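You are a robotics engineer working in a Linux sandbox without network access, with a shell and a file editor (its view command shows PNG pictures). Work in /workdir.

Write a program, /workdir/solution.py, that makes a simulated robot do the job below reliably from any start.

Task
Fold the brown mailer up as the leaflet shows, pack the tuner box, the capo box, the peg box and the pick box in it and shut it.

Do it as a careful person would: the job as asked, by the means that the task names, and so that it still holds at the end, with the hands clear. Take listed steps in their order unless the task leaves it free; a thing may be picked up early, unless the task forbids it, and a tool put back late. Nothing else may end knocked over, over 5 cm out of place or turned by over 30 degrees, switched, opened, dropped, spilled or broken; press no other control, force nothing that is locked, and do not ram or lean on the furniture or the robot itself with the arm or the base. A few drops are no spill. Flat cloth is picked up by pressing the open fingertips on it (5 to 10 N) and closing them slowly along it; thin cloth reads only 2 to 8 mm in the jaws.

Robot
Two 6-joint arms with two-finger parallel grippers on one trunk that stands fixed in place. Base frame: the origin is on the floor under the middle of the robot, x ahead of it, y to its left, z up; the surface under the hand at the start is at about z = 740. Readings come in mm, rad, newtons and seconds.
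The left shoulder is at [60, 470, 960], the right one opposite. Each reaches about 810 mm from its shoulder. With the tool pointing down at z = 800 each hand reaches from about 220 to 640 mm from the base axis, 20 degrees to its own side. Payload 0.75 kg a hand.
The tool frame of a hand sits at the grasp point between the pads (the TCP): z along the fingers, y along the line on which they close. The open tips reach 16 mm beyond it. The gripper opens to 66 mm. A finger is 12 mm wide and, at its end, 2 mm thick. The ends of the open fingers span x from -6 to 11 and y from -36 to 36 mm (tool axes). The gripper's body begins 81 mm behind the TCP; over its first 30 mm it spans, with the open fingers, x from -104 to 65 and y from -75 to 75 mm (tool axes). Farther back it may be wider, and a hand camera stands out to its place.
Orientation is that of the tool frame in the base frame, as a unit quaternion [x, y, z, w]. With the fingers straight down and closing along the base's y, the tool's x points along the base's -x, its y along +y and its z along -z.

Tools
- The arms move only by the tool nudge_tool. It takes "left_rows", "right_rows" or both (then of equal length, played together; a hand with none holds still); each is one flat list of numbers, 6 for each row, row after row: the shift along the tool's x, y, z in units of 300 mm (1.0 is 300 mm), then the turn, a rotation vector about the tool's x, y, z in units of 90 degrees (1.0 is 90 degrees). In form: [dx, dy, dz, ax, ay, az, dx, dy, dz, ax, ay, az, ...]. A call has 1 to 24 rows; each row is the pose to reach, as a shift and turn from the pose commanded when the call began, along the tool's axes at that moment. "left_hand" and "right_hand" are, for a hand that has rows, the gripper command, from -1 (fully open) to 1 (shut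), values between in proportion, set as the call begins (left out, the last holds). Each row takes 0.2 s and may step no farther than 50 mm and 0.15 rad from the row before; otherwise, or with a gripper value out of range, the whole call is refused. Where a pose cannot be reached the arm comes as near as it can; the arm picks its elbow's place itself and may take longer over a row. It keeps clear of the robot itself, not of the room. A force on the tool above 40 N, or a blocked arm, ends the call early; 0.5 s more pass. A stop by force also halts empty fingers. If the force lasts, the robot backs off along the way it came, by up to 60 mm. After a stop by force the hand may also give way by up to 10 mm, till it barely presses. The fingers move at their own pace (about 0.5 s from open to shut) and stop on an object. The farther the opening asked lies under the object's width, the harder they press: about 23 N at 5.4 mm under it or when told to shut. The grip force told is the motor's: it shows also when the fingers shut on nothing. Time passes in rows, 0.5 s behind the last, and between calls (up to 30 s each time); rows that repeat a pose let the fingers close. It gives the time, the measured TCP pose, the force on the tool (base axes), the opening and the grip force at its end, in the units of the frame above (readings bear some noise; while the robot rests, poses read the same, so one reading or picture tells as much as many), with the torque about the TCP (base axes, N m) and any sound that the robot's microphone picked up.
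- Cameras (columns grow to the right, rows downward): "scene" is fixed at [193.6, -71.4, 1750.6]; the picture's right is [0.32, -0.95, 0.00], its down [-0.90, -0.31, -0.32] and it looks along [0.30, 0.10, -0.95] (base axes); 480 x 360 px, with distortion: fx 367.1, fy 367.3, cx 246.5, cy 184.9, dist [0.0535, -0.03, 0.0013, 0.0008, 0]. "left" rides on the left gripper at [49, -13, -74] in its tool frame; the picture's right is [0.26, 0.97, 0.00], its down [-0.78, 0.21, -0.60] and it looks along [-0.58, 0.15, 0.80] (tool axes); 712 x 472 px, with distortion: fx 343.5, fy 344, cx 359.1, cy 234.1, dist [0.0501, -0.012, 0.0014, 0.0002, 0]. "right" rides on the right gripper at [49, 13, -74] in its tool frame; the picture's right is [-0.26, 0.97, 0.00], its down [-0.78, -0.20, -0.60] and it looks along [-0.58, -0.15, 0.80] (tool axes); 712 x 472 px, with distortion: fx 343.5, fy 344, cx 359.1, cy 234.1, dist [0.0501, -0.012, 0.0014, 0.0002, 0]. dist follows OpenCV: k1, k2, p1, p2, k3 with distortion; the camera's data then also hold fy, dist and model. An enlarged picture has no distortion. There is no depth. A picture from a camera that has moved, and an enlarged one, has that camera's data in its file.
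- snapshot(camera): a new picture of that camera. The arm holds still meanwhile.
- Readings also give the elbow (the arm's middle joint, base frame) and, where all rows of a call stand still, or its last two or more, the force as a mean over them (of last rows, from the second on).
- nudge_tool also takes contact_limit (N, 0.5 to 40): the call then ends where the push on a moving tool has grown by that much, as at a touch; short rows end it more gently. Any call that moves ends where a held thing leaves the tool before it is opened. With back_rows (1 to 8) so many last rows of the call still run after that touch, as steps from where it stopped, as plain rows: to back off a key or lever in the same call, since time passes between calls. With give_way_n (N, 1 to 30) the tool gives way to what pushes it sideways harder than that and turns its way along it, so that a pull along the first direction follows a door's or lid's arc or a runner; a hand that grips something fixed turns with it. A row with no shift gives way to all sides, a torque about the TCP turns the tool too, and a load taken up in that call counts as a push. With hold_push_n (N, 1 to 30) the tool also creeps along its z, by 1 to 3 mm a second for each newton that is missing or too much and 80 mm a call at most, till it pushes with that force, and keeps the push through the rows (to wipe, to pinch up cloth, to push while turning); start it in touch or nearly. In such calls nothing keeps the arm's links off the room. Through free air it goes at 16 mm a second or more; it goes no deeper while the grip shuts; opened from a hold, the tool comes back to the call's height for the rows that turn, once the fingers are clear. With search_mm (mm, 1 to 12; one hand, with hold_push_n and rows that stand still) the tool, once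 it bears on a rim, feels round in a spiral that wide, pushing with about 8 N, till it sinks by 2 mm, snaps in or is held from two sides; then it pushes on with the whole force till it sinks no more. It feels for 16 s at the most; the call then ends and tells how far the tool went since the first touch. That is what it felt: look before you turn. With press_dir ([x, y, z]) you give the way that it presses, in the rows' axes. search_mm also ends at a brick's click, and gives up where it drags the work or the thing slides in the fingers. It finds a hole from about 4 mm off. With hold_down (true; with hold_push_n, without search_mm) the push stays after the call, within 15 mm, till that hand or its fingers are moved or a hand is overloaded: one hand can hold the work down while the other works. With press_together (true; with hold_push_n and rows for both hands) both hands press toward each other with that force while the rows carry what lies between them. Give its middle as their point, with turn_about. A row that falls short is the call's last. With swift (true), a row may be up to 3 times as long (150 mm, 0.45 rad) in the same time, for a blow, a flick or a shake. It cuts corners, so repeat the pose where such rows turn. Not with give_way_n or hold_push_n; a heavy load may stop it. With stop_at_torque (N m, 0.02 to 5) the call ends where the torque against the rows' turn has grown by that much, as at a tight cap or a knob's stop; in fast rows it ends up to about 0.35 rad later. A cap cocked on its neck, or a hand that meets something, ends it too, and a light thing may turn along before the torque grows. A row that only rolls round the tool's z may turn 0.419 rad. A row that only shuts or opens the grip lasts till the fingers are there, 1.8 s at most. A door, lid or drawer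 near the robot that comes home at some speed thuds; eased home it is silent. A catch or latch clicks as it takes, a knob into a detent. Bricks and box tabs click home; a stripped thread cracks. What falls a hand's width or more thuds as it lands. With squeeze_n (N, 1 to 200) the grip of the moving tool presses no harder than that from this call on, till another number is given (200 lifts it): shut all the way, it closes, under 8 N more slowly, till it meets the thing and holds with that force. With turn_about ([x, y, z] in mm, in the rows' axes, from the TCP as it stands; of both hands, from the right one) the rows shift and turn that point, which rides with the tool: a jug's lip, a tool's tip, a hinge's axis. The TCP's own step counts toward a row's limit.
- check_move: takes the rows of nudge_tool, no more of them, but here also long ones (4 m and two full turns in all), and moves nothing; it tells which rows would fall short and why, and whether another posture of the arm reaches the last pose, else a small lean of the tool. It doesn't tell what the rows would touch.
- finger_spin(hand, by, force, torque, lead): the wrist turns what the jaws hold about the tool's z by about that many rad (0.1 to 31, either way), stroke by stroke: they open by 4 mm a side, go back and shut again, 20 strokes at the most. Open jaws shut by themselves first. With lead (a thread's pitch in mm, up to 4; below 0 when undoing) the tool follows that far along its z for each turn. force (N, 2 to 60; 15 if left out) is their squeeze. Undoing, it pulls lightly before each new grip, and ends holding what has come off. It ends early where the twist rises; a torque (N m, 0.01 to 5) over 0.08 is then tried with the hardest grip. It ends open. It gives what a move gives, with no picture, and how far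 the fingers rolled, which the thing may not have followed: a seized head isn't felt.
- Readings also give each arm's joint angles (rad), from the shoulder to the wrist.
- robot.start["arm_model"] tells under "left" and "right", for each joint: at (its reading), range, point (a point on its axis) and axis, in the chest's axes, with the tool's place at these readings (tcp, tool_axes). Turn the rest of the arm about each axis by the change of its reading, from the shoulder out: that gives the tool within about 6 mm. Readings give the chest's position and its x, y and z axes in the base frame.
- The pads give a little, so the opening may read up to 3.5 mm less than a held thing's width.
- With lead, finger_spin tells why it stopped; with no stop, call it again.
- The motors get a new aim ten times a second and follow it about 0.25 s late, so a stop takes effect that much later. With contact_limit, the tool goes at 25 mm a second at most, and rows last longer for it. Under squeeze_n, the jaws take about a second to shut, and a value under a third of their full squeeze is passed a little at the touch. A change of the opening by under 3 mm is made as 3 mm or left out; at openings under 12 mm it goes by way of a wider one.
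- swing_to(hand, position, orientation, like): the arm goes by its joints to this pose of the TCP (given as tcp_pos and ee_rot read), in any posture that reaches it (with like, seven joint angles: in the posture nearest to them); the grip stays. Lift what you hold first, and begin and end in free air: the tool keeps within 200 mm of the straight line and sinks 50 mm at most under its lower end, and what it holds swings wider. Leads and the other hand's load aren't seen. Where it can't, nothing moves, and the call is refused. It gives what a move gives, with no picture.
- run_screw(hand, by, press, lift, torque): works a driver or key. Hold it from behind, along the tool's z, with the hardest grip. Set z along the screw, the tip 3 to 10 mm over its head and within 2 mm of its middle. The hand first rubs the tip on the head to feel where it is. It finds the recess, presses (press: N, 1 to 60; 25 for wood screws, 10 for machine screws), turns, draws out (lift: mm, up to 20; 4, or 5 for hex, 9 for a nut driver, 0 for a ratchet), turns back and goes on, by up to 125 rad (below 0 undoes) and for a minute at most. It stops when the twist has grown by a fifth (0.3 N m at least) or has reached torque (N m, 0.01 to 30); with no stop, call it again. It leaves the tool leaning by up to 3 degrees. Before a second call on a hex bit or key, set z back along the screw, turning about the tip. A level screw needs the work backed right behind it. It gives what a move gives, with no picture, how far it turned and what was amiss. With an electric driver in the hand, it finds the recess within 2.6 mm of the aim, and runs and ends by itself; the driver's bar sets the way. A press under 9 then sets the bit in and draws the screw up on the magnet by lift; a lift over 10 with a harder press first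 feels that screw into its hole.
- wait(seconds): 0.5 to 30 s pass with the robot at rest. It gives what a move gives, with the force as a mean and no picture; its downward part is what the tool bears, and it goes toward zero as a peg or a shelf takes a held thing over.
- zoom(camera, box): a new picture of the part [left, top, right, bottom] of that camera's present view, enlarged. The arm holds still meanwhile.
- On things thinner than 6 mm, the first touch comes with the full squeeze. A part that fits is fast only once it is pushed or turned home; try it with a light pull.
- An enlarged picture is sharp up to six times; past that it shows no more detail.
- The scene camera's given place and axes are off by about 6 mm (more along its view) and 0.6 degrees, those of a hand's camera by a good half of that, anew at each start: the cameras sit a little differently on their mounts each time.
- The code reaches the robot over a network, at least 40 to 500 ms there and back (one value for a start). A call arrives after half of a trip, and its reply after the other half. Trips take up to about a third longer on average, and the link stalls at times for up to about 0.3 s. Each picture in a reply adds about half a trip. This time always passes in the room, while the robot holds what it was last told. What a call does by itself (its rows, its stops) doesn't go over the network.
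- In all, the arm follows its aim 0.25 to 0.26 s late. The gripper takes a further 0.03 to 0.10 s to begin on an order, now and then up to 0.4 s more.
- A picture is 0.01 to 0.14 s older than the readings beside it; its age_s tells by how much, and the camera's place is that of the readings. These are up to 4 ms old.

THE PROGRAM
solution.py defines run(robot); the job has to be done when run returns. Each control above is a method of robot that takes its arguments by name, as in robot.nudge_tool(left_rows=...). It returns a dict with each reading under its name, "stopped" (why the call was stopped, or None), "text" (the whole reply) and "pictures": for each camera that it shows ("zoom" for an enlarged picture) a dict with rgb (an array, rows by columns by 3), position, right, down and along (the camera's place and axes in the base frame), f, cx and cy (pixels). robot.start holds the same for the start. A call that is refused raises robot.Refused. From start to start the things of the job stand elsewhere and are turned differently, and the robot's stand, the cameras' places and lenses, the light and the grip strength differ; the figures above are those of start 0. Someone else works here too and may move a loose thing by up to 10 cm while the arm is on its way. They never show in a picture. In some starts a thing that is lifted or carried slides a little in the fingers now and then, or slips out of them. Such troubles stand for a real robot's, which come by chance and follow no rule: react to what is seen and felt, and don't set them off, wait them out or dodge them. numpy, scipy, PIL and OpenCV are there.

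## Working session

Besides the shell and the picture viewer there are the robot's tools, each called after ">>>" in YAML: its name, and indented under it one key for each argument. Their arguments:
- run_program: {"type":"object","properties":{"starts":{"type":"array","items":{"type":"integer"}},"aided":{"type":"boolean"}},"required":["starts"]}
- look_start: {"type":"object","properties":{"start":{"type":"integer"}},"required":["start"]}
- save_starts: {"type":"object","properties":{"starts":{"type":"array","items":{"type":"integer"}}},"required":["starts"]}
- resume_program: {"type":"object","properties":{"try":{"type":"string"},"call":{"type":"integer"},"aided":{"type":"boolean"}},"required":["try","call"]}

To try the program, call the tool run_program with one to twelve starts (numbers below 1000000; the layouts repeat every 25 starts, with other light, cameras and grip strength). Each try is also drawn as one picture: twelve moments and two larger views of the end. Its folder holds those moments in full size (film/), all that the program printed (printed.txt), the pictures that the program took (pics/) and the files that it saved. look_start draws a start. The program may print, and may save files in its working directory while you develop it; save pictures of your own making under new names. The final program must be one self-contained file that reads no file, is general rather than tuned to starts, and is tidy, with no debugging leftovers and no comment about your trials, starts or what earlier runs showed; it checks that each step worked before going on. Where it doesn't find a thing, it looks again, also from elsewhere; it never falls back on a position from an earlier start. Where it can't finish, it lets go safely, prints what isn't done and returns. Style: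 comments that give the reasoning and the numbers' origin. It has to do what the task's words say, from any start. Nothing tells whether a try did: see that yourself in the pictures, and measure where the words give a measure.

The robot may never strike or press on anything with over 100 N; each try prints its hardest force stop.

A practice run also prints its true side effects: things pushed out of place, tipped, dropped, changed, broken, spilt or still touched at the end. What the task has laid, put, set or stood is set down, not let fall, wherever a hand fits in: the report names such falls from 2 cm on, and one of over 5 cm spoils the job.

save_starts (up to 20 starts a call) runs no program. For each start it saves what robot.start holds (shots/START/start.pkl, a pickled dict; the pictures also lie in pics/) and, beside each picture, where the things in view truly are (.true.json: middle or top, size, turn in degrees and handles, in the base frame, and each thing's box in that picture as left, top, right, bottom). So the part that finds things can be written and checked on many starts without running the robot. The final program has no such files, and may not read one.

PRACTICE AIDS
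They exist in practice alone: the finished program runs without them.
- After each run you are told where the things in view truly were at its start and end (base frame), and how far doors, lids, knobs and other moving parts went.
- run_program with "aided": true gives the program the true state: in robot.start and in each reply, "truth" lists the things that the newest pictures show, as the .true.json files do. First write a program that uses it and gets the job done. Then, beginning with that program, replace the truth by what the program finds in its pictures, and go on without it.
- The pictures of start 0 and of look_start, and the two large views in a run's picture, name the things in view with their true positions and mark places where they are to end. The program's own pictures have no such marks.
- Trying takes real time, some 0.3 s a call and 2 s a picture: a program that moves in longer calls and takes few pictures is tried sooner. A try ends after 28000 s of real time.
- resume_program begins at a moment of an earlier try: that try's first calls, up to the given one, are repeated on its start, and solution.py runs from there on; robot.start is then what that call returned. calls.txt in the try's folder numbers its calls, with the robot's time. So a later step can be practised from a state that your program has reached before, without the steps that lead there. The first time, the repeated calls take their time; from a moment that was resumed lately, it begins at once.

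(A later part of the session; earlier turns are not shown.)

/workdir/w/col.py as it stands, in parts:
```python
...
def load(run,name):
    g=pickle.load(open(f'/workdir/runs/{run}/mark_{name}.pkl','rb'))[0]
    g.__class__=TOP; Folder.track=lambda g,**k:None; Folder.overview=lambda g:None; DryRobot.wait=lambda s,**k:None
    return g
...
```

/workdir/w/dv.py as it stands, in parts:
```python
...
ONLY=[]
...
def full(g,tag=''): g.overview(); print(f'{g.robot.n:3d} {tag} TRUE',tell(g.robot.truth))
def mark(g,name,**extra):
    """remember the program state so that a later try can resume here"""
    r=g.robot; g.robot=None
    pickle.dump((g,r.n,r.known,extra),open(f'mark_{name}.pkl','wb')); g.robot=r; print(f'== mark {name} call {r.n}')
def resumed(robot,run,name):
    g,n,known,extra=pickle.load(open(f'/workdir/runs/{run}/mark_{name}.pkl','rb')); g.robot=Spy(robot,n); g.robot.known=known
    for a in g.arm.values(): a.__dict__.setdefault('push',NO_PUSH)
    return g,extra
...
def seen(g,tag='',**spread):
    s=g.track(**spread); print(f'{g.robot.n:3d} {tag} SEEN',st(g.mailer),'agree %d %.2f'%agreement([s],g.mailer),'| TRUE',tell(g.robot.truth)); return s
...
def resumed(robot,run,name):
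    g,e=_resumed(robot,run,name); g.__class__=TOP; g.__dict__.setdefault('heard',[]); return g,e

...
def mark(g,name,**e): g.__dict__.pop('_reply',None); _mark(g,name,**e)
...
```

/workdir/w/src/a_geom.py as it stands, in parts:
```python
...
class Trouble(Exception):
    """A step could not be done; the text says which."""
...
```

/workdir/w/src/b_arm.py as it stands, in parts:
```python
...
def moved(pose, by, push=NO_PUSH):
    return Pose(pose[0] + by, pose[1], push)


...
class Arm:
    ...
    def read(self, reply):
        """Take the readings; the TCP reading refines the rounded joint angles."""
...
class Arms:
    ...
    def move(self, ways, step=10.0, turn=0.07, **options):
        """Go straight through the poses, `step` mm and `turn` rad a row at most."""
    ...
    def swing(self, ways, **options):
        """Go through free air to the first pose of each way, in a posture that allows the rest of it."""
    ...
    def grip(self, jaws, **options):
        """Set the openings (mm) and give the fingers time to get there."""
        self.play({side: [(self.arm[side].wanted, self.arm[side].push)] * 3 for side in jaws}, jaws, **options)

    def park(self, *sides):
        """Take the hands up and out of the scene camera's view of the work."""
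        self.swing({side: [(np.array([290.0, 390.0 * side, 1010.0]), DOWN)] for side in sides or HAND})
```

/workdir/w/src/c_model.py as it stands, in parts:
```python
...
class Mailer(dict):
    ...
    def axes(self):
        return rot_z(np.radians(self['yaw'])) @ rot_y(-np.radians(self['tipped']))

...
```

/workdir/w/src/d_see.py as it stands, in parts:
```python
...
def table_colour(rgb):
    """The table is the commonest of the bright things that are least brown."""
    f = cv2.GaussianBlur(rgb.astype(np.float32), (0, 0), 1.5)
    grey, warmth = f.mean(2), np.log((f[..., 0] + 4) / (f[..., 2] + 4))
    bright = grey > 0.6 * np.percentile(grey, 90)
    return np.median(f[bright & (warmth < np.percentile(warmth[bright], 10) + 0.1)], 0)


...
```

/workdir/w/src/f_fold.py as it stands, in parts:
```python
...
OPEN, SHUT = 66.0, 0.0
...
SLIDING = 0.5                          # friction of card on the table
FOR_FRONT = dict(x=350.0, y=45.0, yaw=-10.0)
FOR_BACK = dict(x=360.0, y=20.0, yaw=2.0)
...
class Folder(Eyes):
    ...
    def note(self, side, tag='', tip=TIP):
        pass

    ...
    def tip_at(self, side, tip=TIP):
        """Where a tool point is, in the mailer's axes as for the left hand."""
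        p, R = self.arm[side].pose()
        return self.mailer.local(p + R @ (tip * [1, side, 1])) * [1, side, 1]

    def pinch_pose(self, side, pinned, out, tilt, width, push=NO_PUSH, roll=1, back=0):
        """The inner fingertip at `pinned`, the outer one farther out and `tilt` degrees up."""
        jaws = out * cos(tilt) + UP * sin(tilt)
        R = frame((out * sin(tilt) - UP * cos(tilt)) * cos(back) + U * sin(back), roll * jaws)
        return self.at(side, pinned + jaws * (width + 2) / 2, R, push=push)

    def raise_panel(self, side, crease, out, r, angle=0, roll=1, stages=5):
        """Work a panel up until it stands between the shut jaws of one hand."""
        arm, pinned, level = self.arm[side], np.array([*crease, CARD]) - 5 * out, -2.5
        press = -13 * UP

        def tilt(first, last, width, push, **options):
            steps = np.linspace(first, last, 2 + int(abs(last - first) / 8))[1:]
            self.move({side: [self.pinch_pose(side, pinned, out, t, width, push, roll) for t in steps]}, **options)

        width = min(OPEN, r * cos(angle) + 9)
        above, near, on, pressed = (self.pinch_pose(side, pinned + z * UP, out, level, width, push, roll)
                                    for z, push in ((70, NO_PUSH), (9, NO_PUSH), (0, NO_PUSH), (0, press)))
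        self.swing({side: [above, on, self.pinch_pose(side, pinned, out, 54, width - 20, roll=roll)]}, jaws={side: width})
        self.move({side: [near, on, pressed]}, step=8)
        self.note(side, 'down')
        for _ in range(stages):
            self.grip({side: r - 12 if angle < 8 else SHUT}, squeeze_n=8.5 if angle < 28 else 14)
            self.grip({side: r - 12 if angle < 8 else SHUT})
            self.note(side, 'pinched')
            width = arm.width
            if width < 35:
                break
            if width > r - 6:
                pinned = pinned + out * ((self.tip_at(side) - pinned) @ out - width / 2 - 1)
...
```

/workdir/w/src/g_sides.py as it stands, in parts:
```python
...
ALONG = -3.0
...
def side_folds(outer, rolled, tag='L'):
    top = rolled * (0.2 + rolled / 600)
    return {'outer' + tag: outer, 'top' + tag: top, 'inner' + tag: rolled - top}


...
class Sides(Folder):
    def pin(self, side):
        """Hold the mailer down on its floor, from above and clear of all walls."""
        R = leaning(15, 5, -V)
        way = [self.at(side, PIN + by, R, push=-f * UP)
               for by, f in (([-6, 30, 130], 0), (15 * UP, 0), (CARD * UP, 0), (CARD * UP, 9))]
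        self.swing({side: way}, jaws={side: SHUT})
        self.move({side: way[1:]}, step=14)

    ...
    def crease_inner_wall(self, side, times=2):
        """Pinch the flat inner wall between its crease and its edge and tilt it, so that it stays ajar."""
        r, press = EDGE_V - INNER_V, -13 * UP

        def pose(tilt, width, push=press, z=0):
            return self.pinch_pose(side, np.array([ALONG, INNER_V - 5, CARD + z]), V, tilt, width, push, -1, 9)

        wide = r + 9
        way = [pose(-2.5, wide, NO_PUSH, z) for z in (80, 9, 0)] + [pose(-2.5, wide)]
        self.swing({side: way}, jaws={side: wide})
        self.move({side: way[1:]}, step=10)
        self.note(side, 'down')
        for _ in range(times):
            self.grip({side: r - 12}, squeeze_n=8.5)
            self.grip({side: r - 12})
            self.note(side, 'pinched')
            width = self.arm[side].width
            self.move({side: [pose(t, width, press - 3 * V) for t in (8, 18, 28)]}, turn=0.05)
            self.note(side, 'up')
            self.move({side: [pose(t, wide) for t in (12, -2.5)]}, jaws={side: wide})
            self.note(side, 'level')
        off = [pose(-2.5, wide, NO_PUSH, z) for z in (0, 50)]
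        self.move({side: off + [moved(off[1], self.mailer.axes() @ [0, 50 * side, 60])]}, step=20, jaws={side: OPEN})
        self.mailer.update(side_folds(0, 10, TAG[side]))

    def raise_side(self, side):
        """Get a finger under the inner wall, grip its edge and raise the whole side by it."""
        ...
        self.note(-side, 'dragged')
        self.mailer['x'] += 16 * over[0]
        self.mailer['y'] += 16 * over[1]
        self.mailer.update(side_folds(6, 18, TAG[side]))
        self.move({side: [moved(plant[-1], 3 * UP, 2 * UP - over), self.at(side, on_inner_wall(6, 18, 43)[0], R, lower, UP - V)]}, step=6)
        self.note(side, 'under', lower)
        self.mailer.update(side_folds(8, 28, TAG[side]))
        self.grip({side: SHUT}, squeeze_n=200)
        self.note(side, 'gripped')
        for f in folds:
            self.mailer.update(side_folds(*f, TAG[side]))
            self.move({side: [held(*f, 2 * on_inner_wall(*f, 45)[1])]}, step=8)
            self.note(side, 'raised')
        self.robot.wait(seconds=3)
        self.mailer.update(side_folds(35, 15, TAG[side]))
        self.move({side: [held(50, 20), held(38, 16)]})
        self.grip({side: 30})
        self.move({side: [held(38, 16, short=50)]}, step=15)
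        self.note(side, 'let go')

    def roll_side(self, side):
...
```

>>> resume_program:
  try: "runs/050_start12"
  call: 214
  aided: true

```text
start 12: the program ran to its end; ended at 930 s after 108 calls; force stops 0; side effects: none; picture: runs/056_start12/film.png
truly, at the start (base frame, mm): brown mailer middle [364.0, 46.0, 741.0], turned -64.0 degrees; tuner box middle [396.0, 298.0, 750.0], turned -52.0 degrees; brown mailer inside top [368.0, 48.0, 743.0], turned -64.0 degrees; capo box middle [679.0, 251.0, 749.0], turned -105.0 degrees; peg box middle [641.0, -289.0, 750.0], turned -62.0 degrees; pick box middle [402.0, -353.0, 749.0], turned -76.0 degrees; brown mailer right front ear middle [339.0, -92.0, 741.0], turned to -0.0 degrees (shut 90.0, open 0.0); brown mailer right inner wall middle [444.0, -120.0, 741.0], turned to 0.0 degrees (shut 90.0, open 0.0); brown mailer right wall top middle [431.0, -92.0, 741.0], turned to 0.0 degrees (shut 90.0, open 0.0); brown mailer right outer wall middle [417.0, -64.0, 741.0], turned to -0.0 degrees (shut 90.0, open 0.0); brown mailer right back ear middle [488.0, -21.0, 741.0], turned to 0.0 degrees (shut 90.0, open 0.0); brown mailer left outer wall middle [311.0, 156.0, 741.0], turned to -0.0 degrees (shut 90.0, open 0.0); brown mailer left wall top middle [297.0, 185.0, 741.0], turned to 0.0 degrees (shut 90.0, open 0.0); brown mailer front wall middle [289.0, 10.0, 741.0], turned to 0.0 degrees (shut 90.0, open 0.0); brown mailer left back ear middle [389.0, 185.0, 741.0], turned to 0.0 degrees (shut 90.0, open 0.0); brown mailer left front ear middle [240.0, 114.0, 741.0], turned to -0.0 degrees (shut 90.0, open 0.0)
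truly, at the end (base frame, mm): brown mailer middle [366.0, 21.0, 741.0], turned -85.0 degrees; tuner box middle [400.0, 304.0, 750.0], turned -62.0 degrees; brown mailer inside top [370.0, 21.0, 743.0], turned -85.0 degrees; capo box middle [679.0, 251.0, 749.0], turned -105.0 degrees; peg box middle [641.0, -289.0, 750.0], turned -62.0 degrees; pick box middle [402.0, -353.0, 749.0], turned -76.0 degrees; brown mailer left lid wing middle [414.0, 129.0, 853.0], turned to 1.1 degrees (shut 90.0, open 0.0); brown mailer left wall top middle [358.0, 111.0, 799.0], turned to 82.1 degrees (shut 90.0, open 0.0); brown mailer right inner wall middle [384.0, -163.0, 743.0], turned to 0.8 degrees (shut 90.0, open 0.0); brown mailer left outer wall middle [358.0, 114.0, 770.0], turned to 89.6 degrees (shut 90.0, open 0.0); brown mailer left front ear middle [327.0, 108.0, 768.0], turned to 89.5 degrees (shut 90.0, open 0.0); brown mailer left inner wall middle [358.0, 107.0, 771.0], turned to 97.1 degrees (shut 90.0, open 0.0); brown mailer left back ear middle [390.0, 114.0, 769.0], turned to 89.5 degrees (shut 90.0, open 0.0); brown mailer right lid wing middle [435.0, -76.0, 853.0], turned to -0.9 degrees (shut 90.0, open 0.0); brown mailer right wall top middle [381.0, -132.0, 742.0], turned to 0.7 degrees (shut 90.0, open 0.0); brown mailer tuck flap middle [427.0, 27.0, 931.0], turned to 0.0 degrees (shut 90.0, open 0.0)
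truly, parts that move: brown mailer right front ear turns from 90 (shut) to 0 (open) degrees: -0 at the start, -0 to 96.5 on the way, 87.4 at the end; brown mailer right inner wall turns from 90 (shut) to 0 (open) degrees: 0 at the start, -0.1 to 1.2 on the way, 0.8 at the end; brown mailer right wall top turns from 90 (shut) to 0 (open) degrees: 0 at the start, -0.5 to 0.9 on the way, 0.7 at the end; brown mailer right outer wall turns from 90 (shut) to 0 (open) degrees: -0 at the start, -0 to 3.1 on the way, 0.6 at the end; brown mailer right back ear turns from 90 (shut) to 0 (open) degrees: 0 at the start, 0 to 91.4 on the way, 90.7 at the end; brown mailer left outer wall turns from 90 (shut) to 0 (open) degrees: -0 at the start, -0 to 90.5 on the way, 89.6 at the end; brown mailer left wall top turns from 90 (shut) to 0 (open) degrees: 0 at the start, -0.2 to 96.6 on the way, 82.1 at the end; brown mailer front wall turns from 90 (shut) to 0 (open) degrees: 0 at the start, 0 to 92.4 on the way, 91.1 at the end
0.1 back=88 front=88 @371,26,3
291 low r tip [ -2.8 -75.7  10.8] lag [-0.2  0.4 -1.8] F [-1. -2.  1.] w 36.0 sq 0.1 back=88 front=88 @371,26,3
292 low r tip [ -3.9 -81.6   6. ] lag [0.9 0.8 3. ] F [ 7.  8. -3.] w 25.1 sq 0.1 back=88 front=88 @371,26,3
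293 low r tip [ -3.9 -86.3   5.4] lag [0.9 1.5 3.6] F [-0.  2. -2.] w 16.9 sq 0.0 back=88 front=88 @371,26,3
295 shut r tip [ -4.8 -90.6   7.6] lag [1.8 1.5 2.4] F [ 2.  2. -3.] w 2.0 sq 21.1 back=88 front=88 @367,20,5 z748 tilt3
296 pressed r tip [ -6.7 -93.2   3.3] lag [3.7 4.1 5.7] F [ 4.  1. 25.] w 2.2 sq 20.7 back=88 front=91 @363,20,6
298 opened r tip [ -3.5 -92.1   6.4] lag [0.5 3.1 3.6] F [2. 3. 1.] w 20.0 sq 0.0 back=88 front=90 @364,20,7
300 shut r tip [ -2.9 -90.7   7.1] lag [-0.1  1.7  2.9] F [ 2.  3. -0.] w 2.0 sq 20.8 back=88 front=90 outR=2 @366,21,7 z747 tilt3
301 pressed r tip [ -4.6 -93.7   4.9] lag [1.6 4.7 4.1] F [-2. -5. 24.] w 2.2 sq 20.9 back=88 front=91 outR=1 @363,21,8
303 opened r tip [ -4.9 -91.3   5.3] lag [1.9 2.3 4.7] F [-1. -3. -0.] w 20.0 sq 0.1 back=88 front=91 @363,22,8
305 shut r tip [ -3.1 -90.7   6.3] lag [0.1 1.7 3.7] F [4. 6. 0.] w 2.0 sq 21.1 back=88 front=91 outR=2 @367,21,6 z747 tilt3
306 pressed r tip [ -5.2 -93.7   4.3] lag [2.2 4.7 4.7] F [-2. -6. 26.] w 2.2 sq 20.8 back=88 front=91 outR=1 @364,21,6
308 opened r tip [ -3.9 -90.5   7.9] lag [0.9 1.4 2.1] F [ 1.  1. -2.] w 20.0 sq 0.0 back=88 front=91 @365,22,7
310 shut r tip [ -2.9 -89.5   8. ] lag [-0.1  0.5  2. ] F [4. 4. 0.] w 2.1 sq 21.2 back=88 front=91 outR=3 @367,21,6 z746 tilt3
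311 pressed r tip [ -3.3 -93.2   5.9] lag [0.3 4.2 3.1] F [-1. -5. 26.] w 2.2 sq 21.0 back=88 front=91 outR=1 @366,21,6
313 opened r tip [ -4.  -90.9   6.8] lag [1.  1.9 3.2] F [2. 2. 0.] w 20.0 sq 0.0 back=88 front=91 @366,21,6
315 shut r tip [ -3.2 -89.7   7.2] lag [0.2 0.7 2.8] F [2. 2. 1.] w 2.0 sq 21.6 back=88 front=91 outR=3 @368,20,5 z747 tilt3
316 pressed r tip [ -4.3 -93.    6. ] lag [1.3 4.  3. ] F [-1. -5. 27.] w 2.2 sq 21.5 back=88 front=91 outR=1 @366,20,5
318 opened r tip [ -3.1 -90.1   7.1] lag [0.1 1.  2.9] F [1. 3. 0.] w 20.0 sq 0.0 back=88 front=91 @366,21,5
319 off r tip [ -3.9 -89.8  82.5] lag [0.9 0.7 2.5] F [ 1.  1. -3.] w 20.0 sq 0.0 back=88 front=91 @366,21,5
322  SEEN x=362.4 y=27.0 yaw=4.8 front=86 back=86 frontearL=89 backearL=89 frontearR=89 backearR=89 outerL=90 topL=90 innerL=90 outerR=90 topR=90 innerR=90 agree 283 0.28 | TRUE bEL=90 fEL=90 inL=97 outL=90 topL=82 wingL=1 @366,21,5
== mark sides call 322
```

```bash
cd /workdir; cut -c1-170 $(ls -d runs/* | tail -1)/printed.txt | head -48
```

```text
217 behind l tip [ -4.4 210.6  43.4] lag [ 1.4 -0.6  1.6] F [-2.  1. -1.] w 58.1 sq 0.2 back=85 front=85 inL=12 outL=38 @362,31,-1
218 roll l tip [ -3.7 144.9  86.6] lag [ 0.1  4.9 -1.7] F [ 0. -1. -1.] w 58.0 sq 0.0 back=84 front=85 inL=16 outL=58 topL=3 @362,31,-1
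219 roll l tip [ -5.  129.7  99.7] lag [ 2.   4.5 -1. ] F [-0.  0. -2.] w 58.0 sq 0.0 back=84 front=85 inL=17 outL=63 topL=4 @362,31,-1
220 roll l tip [ -5.2  97.8 107.8] lag [ 2.2  4.6 -1.6] F [-0.  0.  0.] w 58.0 sq 0.1 back=84 front=85 inL=18 outL=78 topL=5 @362,31,-1
221 roll l tip [ -5.8  73.3 103. ] lag [2.8 2.4 1.3] F [-2.  3. -3.] w 57.8 sq 0.0 back=84 front=85 inL=20 outL=90 topL=7 @362,31,-1
222 roll l tip [-6.4 61.2 94.4] lag [3.4 0.1 2.3] F [-4.  6.  1.] w 58.0 sq 0.0 back=84 front=85 inL=31 outL=90 topL=15 @362,31,-1
223 roll l tip [-6.6 52.4 84.4] lag [3.6 0.6 2.4] F [-3.  4.  1.] w 58.2 sq 0.4 back=84 front=85 inL=35 outL=90 topL=29 @362,31,-1
224 roll l tip [-7.2 46.9 70.8] lag [4.2 0.4 2.8] F [-4.  3.  2.] w 58.2 sq 0.1 back=84 front=85 inL=37 outL=90 topL=46 @362,31,-1
225 pinch l tip [-7.2 47.6 58.8] lag [4.2 0.  3.1] F [-2.  0.  2.] w 51.4 sq 0.5 back=84 front=85 inL=39 outL=89 topL=62 @362,31,-1
226 pinch l tip [-5.5 52.9 45.7] lag [ 2.5 -2.7  3.8] F [-1.  1.  2.] w 45.6 sq 0.3 back=84 front=85 inL=38 outL=88 topL=82 @362,31,-1
227 pinch l tip [-4.4 59.3 34.6] lag [ 1.4 -3.   3.3] F [-0. -2.  1.] w 38.1 sq 0.8 back=85 front=85 inL=44 outL=88 topL=95 @362,31,-1
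231 pinch l tip [-2.4 70.  22.6] lag [-0.6 -5.1  2.9] F [-0.  1.  0.] w 28.3 sq 0.8 back=86 front=86 inL=58 outL=89 topL=96 @363,37,-1
232 low l tip [-1.6 75.9  9.7] lag [-1.4 -0.6 -0.7] F [-0.  1.  1.] w 34.3 sq 1.5 back=86 front=86 inL=57 outL=89 topL=97 @365,32,-1
233 low l tip [-2.3 77.3  9.7] lag [-0.7  3.5 -0.7] F [ 2. -5.  4.] w 26.2 sq 3.9 back=86 front=86 inL=65 outL=89 topL=96 @365,30,0
234 low l tip [-2.7 81.5 10.1] lag [-0.3  3.3 -1.1] F [ 1. -2.  0.] w 20.0 sq 9.8 back=86 front=86 inL=86 outL=89 topL=81 @365,31,0
236 shut l tip [-2.6 86.8 10.1] lag [-0.4  2.3 -0.1] F [-0.  0. -0.] w 8.5 sq 16.1 back=86 front=86 inL=106 outL=90 topL=74 @366,31,1 z747 tilt3
  !! call 237 heard: click, click
237 pressed l tip [-5.9 89.3  4.4] lag [ 2.9 -0.2  4.6] F [ 2. -0. 20.] w 9.0 sq 17.5 back=87 front=87 inL=99 outL=90 topL=82 @365,33,2
239 opened l tip [-3.6 91.   6.9] lag [ 0.6 -1.9  3.1] F [ 2. -0. -4.] w 19.5 sq 0.0 back=87 front=87 inL=97 outL=90 topL=82 @368,36,2
240 off l tip [-3.1 90.3 81.5] lag [ 0.1 -1.2  3.5] F [ 1. -0. -3.] w 19.5 sq 0.0 back=87 front=87 inL=97 outL=90 topL=82 @368,36,2
243  SEEN x=362.0 y=39.9 yaw=3.2 front=86 back=86 frontearL=89 backearL=89 frontearR=89 backearR=89 outerL=90 topL=90 innerL=90 agree 348 0.55 | TRUE inL=97 outL=90 topL=
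== mark left call 243
249 down r tip [  -3.7 -186.8    2.3] lag [ 0.7  2.2 -0.7] F [-3. -3. 19.] w 63.1 sq 0.1 back=88 front=88 @368,36,2
251 pinched r tip [  -3.6 -187.1    2.3] lag [ 0.6  2.5 -0.7] F [ 1.  0. 20.] w 62.0 sq 7.5 back=88 front=88 @368,35,2
252 up r tip [  -4.4 -174.4   12.5] lag [ 1.4 -5.8  5.5] F [ 9.  4. 12.] w 40.7 sq 0.0 back=88 front=88 @368,35,2
253 level r tip [  -4.1 -187.5    2.3] lag [ 1.1  2.9 -0.7] F [ 1.  0. 22.] w 63.3 sq 0.0 back=88 front=88 @368,35,2
255 pinched r tip [  -4.1 -187.6    2.2] lag [ 1.1  3.  -0.7] F [ 0. -1. 22.] w 62.3 sq 8.0 back=88 front=88 @368,35,2
256 up r tip [  -4.4 -174.9   12.5] lag [ 1.4 -5.5  5.6] F [ 6.  1. 13.] w 40.6 sq 0.0 back=88 front=88 inR=1 @368,35,2
257 level r tip [  -4.4 -188.4    2.4] lag [ 1.4  3.8 -0.9] F [ 0. -0. 18.] w 63.4 sq 0.0 back=88 front=88 inR=1 @368,35,2
261 planted r tip [  -3.8 -219.2    1. ] lag [0.8 0.9 0.5] F [-0.  1.  4.] w 24.8 sq 0.0 back=88 front=88 inR=1 @368,35,2
262 dragged l tip [-9.4 11.6  4.2] lag [-1.6 -2.6 -1.2] F [-4.  7. 15.] w 0.0 sq 16.8 back=88 front=88 @370,27,2
263 under r tip [  -3.8 -193.4   25. ] lag [ 0.8 -3.1 -0.3] F [ 1.  1. -2.] w 26.0 sq 0.1 back=88 front=88 inR=1 @370,28,3
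264 gripped r tip [  -4.8 -184.    35.5] lag [ 1.8 -3.  -0.5] F [-0. -0. -2.] w 0.0 sq 16.3 back=88 front=88 inR=1 @370,27,3
265 raised r tip [  -5.  -180.3   58.2] lag [ 2.  -3.8 -1.9] F [-2. -2. -2.] w 0.0 sq 17.0 back=88 front=88 inR=1 @370,27,3
266 raised r tip [  -5.3 -157.4   83.7] lag [ 2.3 -5.3 -2. ] F [ 4.  2. -1.] w 0.0 sq 16.6 back=88 front=88 inR=1 @370,27,3
267 raised r tip [  -7.5 -128.8  100.2] lag [ 4.5 -7.5 -1.7] F [-3. -3. -1.] w 0.0 sq 16.4 back=88 front=88 @370,27,3
268 raised r tip [  -9.  -109.2  107.8] lag [ 6.  -7.7 -2.8] F [-3. -3.  0.] w 0.0 sq 16.7 back=88 front=88 @370,27,3
272 let go r tip [  -2.7 -199.9  117.6] lag [-0.3  0.8  0.3] F [ 1.  0. -0.] w 30.0 sq 0.1 back=88 front=88 @371,27,3
273  TRUE back=88 front=88 @371,27,3
== mark raised call 273
276 behind r tip [  -3.7 -210.1   46.1] lag [ 0.7  0.1 -1.1] F [1. 1. 0.] w 58.0 sq 0.1 back=88 front=88 inR=1 @371,27,3
277 roll r tip [  -5.4 -142.9   88.5] lag [ 1.8 -7.  -3.7] F [ 2.  2. -0.] w 58.0 sq 0.1 back=88 front=88 inR=1 @371,27,3
278 roll r tip [  -6.5 -125.6  102. ] lag [ 3.5 -8.6 -3.2] F [ 2.  2. -1.] w 58.0 sq 0.0 back=88 front=88 inR=1 @371,27,3
279 roll r tip [ -7.3 -96.2 107.8] lag [ 4.3 -6.2 -1.5] F [ 0. -0. -0.] w 58.0 sq 0.0 back=88 front=88 @371,27,3
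280 roll r tip [ -7.8 -71.1 103.9] lag [ 4.8 -4.6  0.4] F [-2. -1. -0.] w 58.0 sq 0.1 back=88 front=88 @371,27,3
281 roll r tip [ -6.6 -59.5  95. ] lag [ 3.6 -1.7  1.7] F [-1. -1. -1.] w 58.0 sq 0.0 back=88 front=88 @371,27,3
282 roll r tip [ -6.5 -53.   84.1] lag [ 3.5 -0.   2.8] F [-2. -3. -1.] w 58.0 sq 0.1 back=88 front=88 @371,27,3
283 roll r tip [ -6.3 -50.4  68.9] lag [3.3 3.1 4.7] F [-2. -1. -1.] w 58.0 sq 0.0 back=88 front=88 @371,27,3
```

```bash
cd /workdir/w; python3 - <<'E'
s=open('src/f_fold.py').read()
a=s.index("    def raise_panel(")
b=s.index("        for _ in range(stages):")
s=s[:a]+'''    def take_edge(self, side, crease, out, r, roll, back, most):
        """One fingertip pressed down just behind a flat panel's crease, the other against its cut edge.

        Returns where the first one is. `most` is the tilt that the hand has to be able to reach from there."""
        pinned, wide, snug = np.array([*crease, CARD]) - 5 * out, r + 9, r + 3

        def pose(by, tilt, width, push=NO_PUSH):
            return self.pinch_pose(side, pinned + by, out, tilt, width, push, roll, back)

        way = [pose(z * UP, -4, wide, -f * UP) for z, f in ((80, 0), (10, 0), (1.5, 0), (1.5, 2.5))]
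        self.swing({side: way + [pose(0, most, wide - 20)]}, jaws={side: wide})
        self.move({side: way[1:]})
        self.note(side, 'down')
        # Under a firm press the tips can't slide, so the edge is sought first, 4 mm beyond where it should be.
        self.move({side: [pose(1.5 * UP - 4 * out, -4, snug, -2.5 * UP - 2 * out)] * 2}, step=3, jaws={side: snug}, squeeze_n=8.5)
        self.note(side, 'at edge')
        pinned += out * ((self.tip_at(side) - pinned) @ out - self.arm[side].width / 2 - 1)
        self.move({side: [pose(0, LEVEL, snug, PRESS - 2 * out)]})
        self.note(side, 'pressed')
        return pinned

    def raise_panel(self, side, crease, out, r, angle=0, roll=1, stages=5):
        """Work a panel up until it stands between the shut jaws of one hand."""
        arm, level, press = self.arm[side], LEVEL, PRESS

        def tilt(first, last, width, push, **options):
            steps = np.linspace(first, last, 2 + int(abs(last - first) / 8))[1:]
            self.move({side: [self.pinch_pose(side, pinned, out, t, width, push, roll) for t in steps]}, **options)

        pinned = self.take_edge(side, crease, out, r, roll, 0, 54)
'''+s[b:]
s=s.replace("FOR_FRONT = ","LEVEL, PRESS = -2.5, -13 * UP          # the jaws' tilt with one tip on the card, one on the table\nFOR_FRONT = ",1)
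open('src/f_fold.py','w').write(s)
s=open('src/g_sides.py').read()
a=s.index("        r, press = EDGE_V - INNER_V")
b=s.index("        self.mailer.update(side_folds(0, 10, TAG[side]))")
s=s[:a]+'''        r = EDGE_V - INNER_V

        def pose(tilt, width, push=PRESS, z=0):
            return self.pinch_pose(side, pinned + z * UP, V, tilt, width, push, -1, 9)

        pinned, wide = self.take_edge(side, (ALONG, INNER_V), V, r, -1, 9, 28), r + 6
        for _ in range(times):
            self.grip({side: r - 12}, squeeze_n=8.5)
            self.note(side, 'pinched')
            width = self.arm[side].width
            self.move({side: [pose(t, width, PRESS - 3 * V) for t in (8, 18, 28)]}, turn=0.05)
            self.note(side, 'up')
            if self.arm[side].width < r - 9:
                raise Trouble('the inner wall slipped from the fingers')
            self.move({side: [pose(t, wide) for t in (12, LEVEL)]}, jaws={side: wide})
            self.note(side, 'level')
        off = [pose(LEVEL, wide + 4, NO_PUSH, z) for z in (0, 50)]
        self.move({side: off + [moved(off[1], self.mailer.axes() @ [0, 50 * side, 60])]}, step=20, jaws={side: OPEN})
'''+s[b:]
s=s.replace("""        self.note(side, 'gripped')
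        for f in folds:""","""        self.note(side, 'gripped')
        if self.arm[side].width < 1:
            raise Trouble('the fingers did not get under the inner wall')
        for f in folds:""")
open('src/g_sides.py','w').write(s)
E
cd ..; cat > solution.py <<'E'
import sys
sys.path.insert(0,'/workdir/w')
from col import *
def run(robot):
    g,_=resumed(robot,'056_start12','left')
    ONLY[:]='front back innerR outerR topR'.split()
    g.pin(LEFT); g.crease_inner_wall(RIGHT); g.raise_side(RIGHT); full(g); mark(g,'raised')
    g.roll_side(RIGHT); g.park(RIGHT); ONLY[:]=[]; seen(g,x=12,y=12,yaw=5); mark(g,'sides')
E
```

```text
(no output)
```

>>> resume_program:
  try: "runs/056_start12"
  call: 243
  aided: true

```text
start 12: the program ran to its end; ended at 885 s after 59 calls; force stops 0; side effects: none; picture: runs/057_start12/film.png
truly, at the start (base frame, mm): brown mailer middle [364.0, 46.0, 741.0], turned -64.0 degrees; tuner box middle [396.0, 298.0, 750.0], turned -52.0 degrees; brown mailer inside top [368.0, 48.0, 743.0], turned -64.0 degrees; capo box middle [679.0, 251.0, 749.0], turned -105.0 degrees; peg box middle [641.0, -289.0, 750.0], turned -62.0 degrees; pick box middle [402.0, -353.0, 749.0], turned -76.0 degrees; brown mailer right front ear middle [339.0, -92.0, 741.0], turned to -0.0 degrees (shut 90.0, open 0.0); brown mailer right inner wall middle [444.0, -120.0, 741.0], turned to 0.0 degrees (shut 90.0, open 0.0); brown mailer right wall top middle [431.0, -92.0, 741.0], turned to 0.0 degrees (shut 90.0, open 0.0); brown mailer right outer wall middle [417.0, -64.0, 741.0], turned to -0.0 degrees (shut 90.0, open 0.0); brown mailer right back ear middle [488.0, -21.0, 741.0], turned to 0.0 degrees (shut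 90.0, open 0.0); brown mailer left outer wall middle [311.0, 156.0, 741.0], turned to -0.0 degrees (shut 90.0, open 0.0); brown mailer left wall top middle [297.0, 185.0, 741.0], turned to 0.0 degrees (shut 90.0, open 0.0); brown mailer front wall middle [289.0, 10.0, 741.0], turned to 0.0 degrees (shut 90.0, open 0.0); brown mailer left back ear middle [389.0, 185.0, 741.0], turned to 0.0 degrees (shut 90.0, open 0.0); brown mailer left front ear middle [240.0, 114.0, 741.0], turned to -0.0 degrees (shut 90.0, open 0.0)
truly, at the end (base frame, mm): brown mailer middle [364.0, 17.0, 741.0], turned -87.0 degrees; tuner box middle [400.0, 304.0, 750.0], turned -62.0 degrees; brown mailer inside top [368.0, 18.0, 743.0], turned -87.0 degrees; capo box middle [679.0, 251.0, 749.0], turned -105.0 degrees; peg box middle [641.0, -289.0, 750.0], turned -62.0 degrees; pick box middle [402.0, -353.0, 749.0], turned -76.0 degrees; brown mailer left lid wing middle [416.0, 123.0, 853.0], turned to 1.1 degrees (shut 90.0, open 0.0); brown mailer left wall top middle [360.0, 108.0, 799.0], turned to 82.1 degrees (shut 90.0, open 0.0); brown mailer left outer wall middle [360.0, 111.0, 770.0], turned to 89.6 degrees (shut 90.0, open 0.0); brown mailer left front ear middle [328.0, 106.0, 769.0], turned to 89.5 degrees (shut 90.0, open 0.0); brown mailer right lid wing middle [427.0, -82.0, 853.0], turned to -0.9 degrees (shut 90.0, open 0.0); brown mailer left inner wall middle [360.0, 104.0, 771.0], turned to 97.1 degrees (shut 90.0, open 0.0); brown mailer left back ear middle [391.0, 109.0, 769.0], turned to 89.5 degrees (shut 90.0, open 0.0); brown mailer right wall top middle [369.0, -73.0, 799.0], turned to 82.6 degrees (shut 90.0, open 0.0); brown mailer tuck flap middle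 [422.0, 20.0, 931.0], turned to 0.0 degrees (shut 90.0, open 0.0); brown mailer right outer wall middle [369.0, -76.0, 770.0], turned to 89.5 degrees (shut 90.0, open 0.0)
truly, parts that move: brown mailer right front ear turns from 90 (shut) to 0 (open) degrees: -0 at the start, -0 to 96.4 on the way, 89.5 at the end; brown mailer right inner wall turns from 90 (shut) to 0 (open) degrees: 0 at the start, 0 to 109.2 on the way, 96.7 at the end; brown mailer right wall top turns from 90 (shut) to 0 (open) degrees: 0 at the start, -0.9 to 98.2 on the way, 82.6 at the end; brown mailer right outer wall turns from 90 (shut) to 0 (open) degrees: -0 at the start, -0.1 to 90.5 on the way, 89.5 at the end; brown mailer right back ear turns from 90 (shut) to 0 (open) degrees: 0 at the start, 0 to 91.2 on the way, 89.5 at the end; brown mailer left outer wall turns from 90 (shut) to 0 (open) degrees: -0 at the start, -0 to 90.5 on the way, 89.6 at the end; brown mailer left wall top turns from 90 (shut) to 0 (open) degrees: 0 at the start, 0 to 96.6 on the way, 82.1 at the end; brown mailer front wall turns from 90 (shut) to 0 (open) degrees: 0 at the start, 0 to 89.1 on the way, 89.1 at the end
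] lag [ 2.6 -7.3 -3. ] F [-0.  1. -2.] w 58.0 sq 0.1 back=88 front=88 inR=18 topR=5 @367,18,1
279 roll r tip [ -5.7 -98.1 107.7] lag [ 2.7 -4.3 -1.4] F [-2. -2. -2.] w 58.0 sq 0.0 back=88 front=88 inR=18 topR=5 @367,18,1
280 roll r tip [ -5.6 -74.1 103.3] lag [ 2.6 -1.6  1. ] F [-3. -5. -0.] w 57.8 sq 0.0 front=88 inR=21 outR=90 topR=8 @367,18,1
281 roll r tip [ -4.7 -60.8  94.5] lag [ 1.7 -0.5  2.2] F [-3. -4. -2.] w 58.0 sq 0.0 front=88 inR=31 outR=90 topR=17 @367,18,1
282 roll r tip [ -4.5 -52.9  85.1] lag [ 1.5 -0.1  1.7] F [2. 0. 2.] w 58.0 sq 0.1 front=88 inR=36 outR=90 topR=28 @367,18,1
283 roll r tip [ -4.  -48.8  73.2] lag [1.  1.6 0.4] F [-3. -3.  1.] w 58.2 sq 0.3 front=88 inR=43 outR=90 topR=37 @367,18,1
284 pinch r tip [ -4.  -48.9  60.1] lag [1.  1.2 1.8] F [ 0. -1.  2.] w 51.7 sq 0.7 front=88 inR=45 outR=89 topR=53 @367,18,1
285 pinch r tip [ -3.1 -54.   47.7] lag [0.1 3.9 1.8] F [-2. -3.  2.] w 45.9 sq 0.4 front=88 inR=45 outR=90 topR=71 @368,18,1
286 pinch r tip [ -1.3 -60.3  35.9] lag [-1.7  3.9  2. ] F [2. 3. 1.] w 38.1 sq 0.4 front=88 inR=43 outR=88 topR=92 @368,18,1
290 pinch r tip [ -1.  -71.4  24.8] lag [-2.   6.5  0.7] F [-5. -5.  1.] w 28.7 sq 1.1 back=88 front=88 inR=53 outR=89 topR=98 @365,14,3
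291 low r tip [ -1.7 -75.7  12.4] lag [-1.3  0.4 -3.4] F [-4. -7.  1.] w 36.3 sq 0.9 back=88 front=88 inR=52 outR=89 topR=98 @364,20,3
292 low r tip [ -3.6 -78.1  11.2] lag [ 0.6 -2.7 -2.2] F [-0.  1.  0.] w 26.0 sq 4.3 back=88 front=88 inR=62 outR=89 topR=98 @361,22,3
293 low r tip [ -4.  -81.7  11.9] lag [ 1.  -3.1 -2.9] F [1. 3. 2.] w 21.4 sq 11.9 back=88 front=88 inR=79 outR=89 topR=86 @361,21,3
295 shut r tip [ -3.5 -87.6  12.1] lag [ 0.5 -1.4 -2.1] F [-1. -0. -0.] w 8.5 sq 17.6 back=88 front=88 inR=104 outR=90 topR=76 @361,21,3 z747 tilt3
  !! call 296 heard: click, click
296 pressed r tip [ -6.1 -89.1   4.3] lag [3.1 0.  4.7] F [ 2. -2. 21.] w 8.5 sq 17.7 back=89 front=89 inR=98 outR=90 topR=82 @361,20,3
298 opened r tip [ -3.2 -90.6   6.8] lag [0.2 1.6 3.2] F [ 5.  6. -3.] w 19.5 sq 0.1 back=89 front=89 inR=97 outR=90 topR=83 @364,17,3
299 off r tip [ -3.8 -90.5  83.1] lag [0.8 1.5 1.9] F [ 2.  1. -2.] w 19.5 sq 0.1 back=89 front=89 inR=97 outR=90 topR=83 @364,17,3
302  SEEN x=361.8 y=22.9 yaw=3.3 front=86 back=86 frontearL=89 backearL=89 frontearR=89 backearR=89 outerL=90 topL=90 innerL=90 outerR=90 topR=90 innerR=90 agree 283 0.45 | TRUE bEL=90 fEL=90 fER=90 inL=97 outL=90 topL=82 topR=83 wingL=1 @364,17,3
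== mark sides call 302
```

```bash
cd /workdir; cut -c1-170 $(ls -d runs/* | tail -1)/printed.txt | head -20
```

```text
249 down r tip [  -4.4 -186.4    3.1] lag [ 1.4  1.8 -0.9] F [-3. -2.  9.] w 64.1 sq 1.1 back=88 front=88 @368,36,2
250 at edge r tip [  -3.3 -182.1    3.1] lag [ 0.3  4.5 -0.7] F [-7. -8.  6.] w 58.7 sq 1.9 back=88 front=88 @368,35,2
251 pressed r tip [  -3.4 -182.3    2.6] lag [ 0.4  1.  -0.9] F [-1. -4. 17.] w 57.8 sq 0.1 back=88 front=88 @368,36,2
252 pinched r tip [  -3.1 -184.8    2.2] lag [ 0.1  3.5 -0.5] F [-3. -6. 18.] w 52.9 sq 6.5 back=88 front=88 @368,36,2
253 up r tip [  -1.7 -181.2   15.4] lag [-1.3  5.3  0.5] F [ -4. -15.  25.] w 52.4 sq 7.7 back=88 front=88 inR=28 @368,36,2
254 level r tip [  -1.  -187.4    2.4] lag [-2.   4.5 -0.7] F [ 2.  1. 19.] w 60.2 sq 0.1 back=88 front=88 inR=8 @368,36,2
255 pinched r tip [  -1.1 -187.6    2.4] lag [-1.9  4.8 -0.7] F [-0. -3. 19.] w 59.6 sq 6.8 back=88 front=88 inR=8 @368,35,2
256 up r tip [  -1.2 -181.    15.2] lag [-1.8  2.1  2.2] F [  0. -10.  20.] w 52.4 sq 6.6 back=88 front=88 inR=32 @368,35,2
257 level r tip [  -1.3 -187.8    2.3] lag [-1.7  5.  -0.6] F [ 3.  1. 16.] w 60.3 sq 0.1 back=88 front=88 inR=11 @368,35,2
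261 planted r tip [  -4.  -218.8    1.5] lag [1.  0.5 0. ] F [-2. -2.  6.] w 26.5 sq 0.0 back=88 front=88 inR=11 @368,35,2
262 dragged l tip [-10.2   7.2   3.9] lag [-0.8  1.8 -0.9] F [ 1. -5. 11.] w 0.0 sq 16.9 back=88 front=88 inR=11 @370,19,3
263 under r tip [  -2.7 -194.5   24.9] lag [-0.3 -2.  -0.2] F [ 2.  0. -4.] w 27.4 sq 0.1 back=88 front=88 inR=16 outR=8 topR=4 @370,19,3
264 gripped r tip [  -4.  -184.    36.1] lag [ 1.  -2.9 -1.1] F [-2.  1.  1.] w 2.1 sq 20.9 back=88 front=88 inR=24 outR=9 topR=8 @370,19,2
265 raised r tip [  -6.9 -176.8   56.1] lag [ 3.9 -7.3  0.2] F [-0.  4. -6.] w 2.0 sq 21.0 back=88 front=88 inR=15 outR=26 topR=4 @369,18,2
266 raised r tip [  -8.9 -155.8   79.7] lag [ 5.9 -6.9  2. ] F [-0.  2. -7.] w 2.0 sq 21.8 back=88 front=88 inR=15 outR=45 topR=4 @368,18,1
267 raised r tip [  -8.7 -129.    97.5] lag [ 5.7 -7.3  1. ] F [ 0.  1. -5.] w 2.1 sq 20.9 back=88 front=88 inR=14 topR=3 @368,17,1 z743 tilt1
268 raised r tip [  -7.9 -112.5  102.2] lag [ 4.9 -4.5  2.8] F [ 1. -1. -4.] w 2.1 sq 21.3 back=88 front=88 inR=15 topR=3 @368,18,1 z743 tilt1
272 let go r tip [  -2.3 -199.9  117.2] lag [-0.7  0.9  0.7] F [-0.  0. -2.] w 30.1 sq 0.0 back=88 front=88 inR=10 @367,18,1
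273  TRUE back=88 front=88 inR=10 @367,18,1
== mark raised call 273
```

```bash
cd /workdir
ls shots | wc -l; ls shots/3/pics; python3 - <<'E'
import json,glob,cv2,numpy as np
ims=[]
for s in (0,3,7,11,16,21):
    im=cv2.imread(f'/workdir/shots/{s}/pics/000_scene.png'); ims.append(im)
cv2.imwrite('/workdir/w/a.png',np.vstack([np.hstack(ims[:3]),np.hstack(ims[3:])]))
for s in range(25):
    try: T=json.load(open(f'/workdir/shots/{s}/pics/000_scene.true.json'))
    except Exception as e: continue
    T=T if isinstance(T,list) else T['things']
    print(s,' '.join(f"{t['name'][:4]}:{t['centre'][0]:.0f},{t['centre'][1]:.0f},{t['yaw']:.0f}"+('' if sorted(t['size']) in([20,34,58],[18,34,52],[3,111,186]) else str(t['size'])) for t in T if t['name'].endswith(' box') or t['name']=='brown mailer'))
E
```

```text
25
000_left.json
000_left.png
000_left.true.json
000_right.json
000_right.png
000_right.true.json
000_scene.json
000_scene.png
000_scene.true.json
0 brow:350,24,-76 tune:464,289,-63 capo:688,256,-87 peg :553,-230,-60 pick:440,-233,-106
1 brow:323,-29,-101 tune:378,284,-118 capo:513,248,-106 peg :564,-276,-86 pick:352,-281,-80
2 brow:359,21,-115 tune:424,303,-82 capo:670,206,-59 peg :526,-222,-85 pick:491,-317,-89
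3 brow:337,-20,-103 tune:488,322,-114 capo:504,158,-70 peg :606,-334,-95 pick:427,-270,-104
4 brow:349,60,-97 tune:433,311,-105 capo:578,210,-72 peg :603,-261,-80 pick:425,-305,-103
5 brow:339,17,-106 tune:325,284,-77 capo:405,312,-125 peg :497,-269,-112 pick:374,-226,-68
6 brow:326,47,-63 tune:387,323,-60 capo:549,284,-56 peg :639,-200,-82 pick:363,-237,-123
7 brow:355,-96,-55 tune:465,288,-78 capo:502,169,-88 peg :635,-235,-85 pick:425,-340,-114
8 brow:331,62,-65 tune:469,322,-115 capo:564,358,-92 peg :683,-248,-84 pick:447,-199,-71
9 brow:333,53,-71 tune:425,302,-100 capo:651,290,-103 peg :523,-220,-90 pick:569,-300,-111
10 brow:345,-27,-77 tune:460,319,-99 capo:601,279,-108 peg :479,-222,-90 pick:334,-310,-85
11 brow:344,24,-85 tune:346,296,-64 capo:518,284,-75 peg :488,-219,-52 pick:460,-330,-125
12 brow:364,46,-64 tune:396,298,-52 capo:679,251,-105 peg :641,-289,-62 pick:402,-353,-76
13 brow:349,72,-98 tune:466,321,-76 capo:536,229,-85 peg :554,-221,-62 pick:413,-309,-82
14 brow:344,-31,-115 tune:367,279,-103 capo:537,275,-112 peg :642,-301,-107 pick:497,-356,-111
15 brow:355,20,-122 tune:364,298,-91 capo:559,249,-71 peg :583,-216,-81 pick:498,-253,-75
16 brow:322,95,-101 tune:548,300,-76 capo:479,255,-61 peg :644,-200,-66 pick:425,-171,-105
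17 brow:342,0,-77 tune:411,323,-53 capo:539,193,-61 peg :636,-310,-118 pick:568,-296,-87
18 brow:335,63,-85 tune:410,318,-73 capo:515,324,-103 peg :667,-271,-94 pick:432,-187,-87
19 brow:316,9,-107 tune:514,287,-89 capo:692,242,-107 peg :521,-232,-109 pick:442,-276,-98
20 brow:335,66,-116 tune:407,323,-110 capo:648,215,-114 peg :596,-264,-108 pick:460,-197,-100
21 brow:330,50,-79 tune:402,321,-89 capo:598,339,-102 peg :623,-234,-65 pick:461,-251,-104
22 brow:340,112,-95 tune:501,324,-116 capo:598,289,-63 peg :631,-152,-101 pick:421,-277,-106
23 brow:315,67,-86 tune:417,280,-86 capo:564,343,-101 peg :691,-220,-122 pick:445,-181,-111
24 brow:313,78,-97 tune:453,307,-82 capo:534,316,-103 peg :599,-218,-50 pick:400,-249,-82
```

View /workdir/w/a.png

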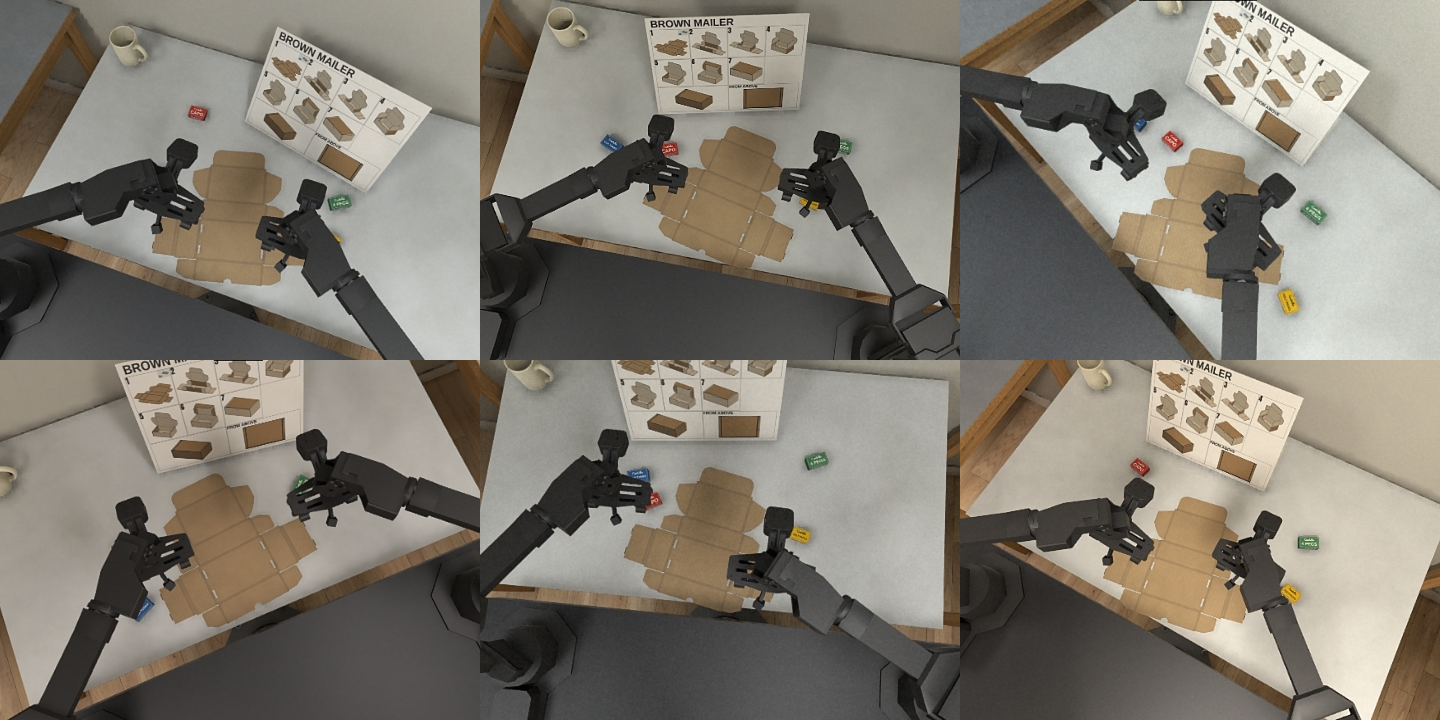

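```bash
cd /workdir/w; cat > t2.py <<'E'
from dv import *
import json
from PIL import Image
plot=np.full((600,700,3),255,np.uint8); col={'tune':(255,0,0),'capo':(0,0,255),'peg ':(0,160,0),'pick':(0,200,220),'bg':(120,120,120)}
def put(c,k):
    a=np.log(c[:,0]/c[:,1]); b=np.log(c[:,1]/c[:,2]); x=(250+a*220).astype(int).clip(0,699); y=(400-b*180).astype(int).clip(0,599); plot[y,x]=col[k]
crops=[]
for s in range(25):
  for cam in ('scene','left','right'):
    f=f'/workdir/shots/{s}/pics/000_{cam}'; rgb=np.array(Image.open(f+'.png').convert('RGB')); T=json.load(open(f+'.true.json')); T=T if isinstance(T,list) else T['things']
    w=table_colour(rgb); c=(cv2.GaussianBlur(rgb.astype(np.float32),(0,0),.7)+4)/(w+4); m=c.max(2)>.2
    for t in T:
        if t['name'].endswith(' box'):
            l,tp,r,b=[int(v) for v in t['box']]; m[max(tp-4,0):b+4,max(l-4,0):r+4]=False
    put(c[m][::15],'bg')
for s in range(25):
  for cam in ('scene','left','right'):
    f=f'/workdir/shots/{s}/pics/000_{cam}'; rgb=np.array(Image.open(f+'.png').convert('RGB')); T=json.load(open(f+'.true.json')); T=T if isinstance(T,list) else T['things']
    w=table_colour(rgb); c=(cv2.GaussianBlur(rgb.astype(np.float32),(0,0),.7)+4)/(w+4)
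    for t in T:
        if t['name'].endswith(' box'):
            l,tp,r,b=[int(v) for v in t['box']]; p=c[max(tp,0):b,max(l,0):r].reshape(-1,3); p=p[p.max(1)>.2]; put(p[::2],t['name'][:4])
            if cam!='scene' and len(crops)<16 and r-l>40 and l>10 and tp>10: crops.append(cv2.resize(rgb[tp-8:b+8,l-8:r+8,::-1],(150,150)))
for a in np.arange(-1,2.1,.5): cv2.putText(plot,'%.1f'%a,(int(250+a*220)-10,595),0,.4,0,1); cv2.putText(plot,'%.1f'%a,(0,int(400-a*180)+4),0,.4,0,1)
cv2.imwrite('a.png',np.hstack([plot,np.vstack([np.hstack(crops[i*4:i*4+4]) for i in range(4)])]))
E
python3 t2.py
```

```text
Traceback (most recent call last):
  File "/workdir/w/t2.py", line 14, in <module>
    l,tp,r,b=[int(v) for v in t['box']]; m[max(tp-4,0):b+4,max(l-4,0):r+4]=False
                              ~^^^^^^^
KeyError: 'box'
```

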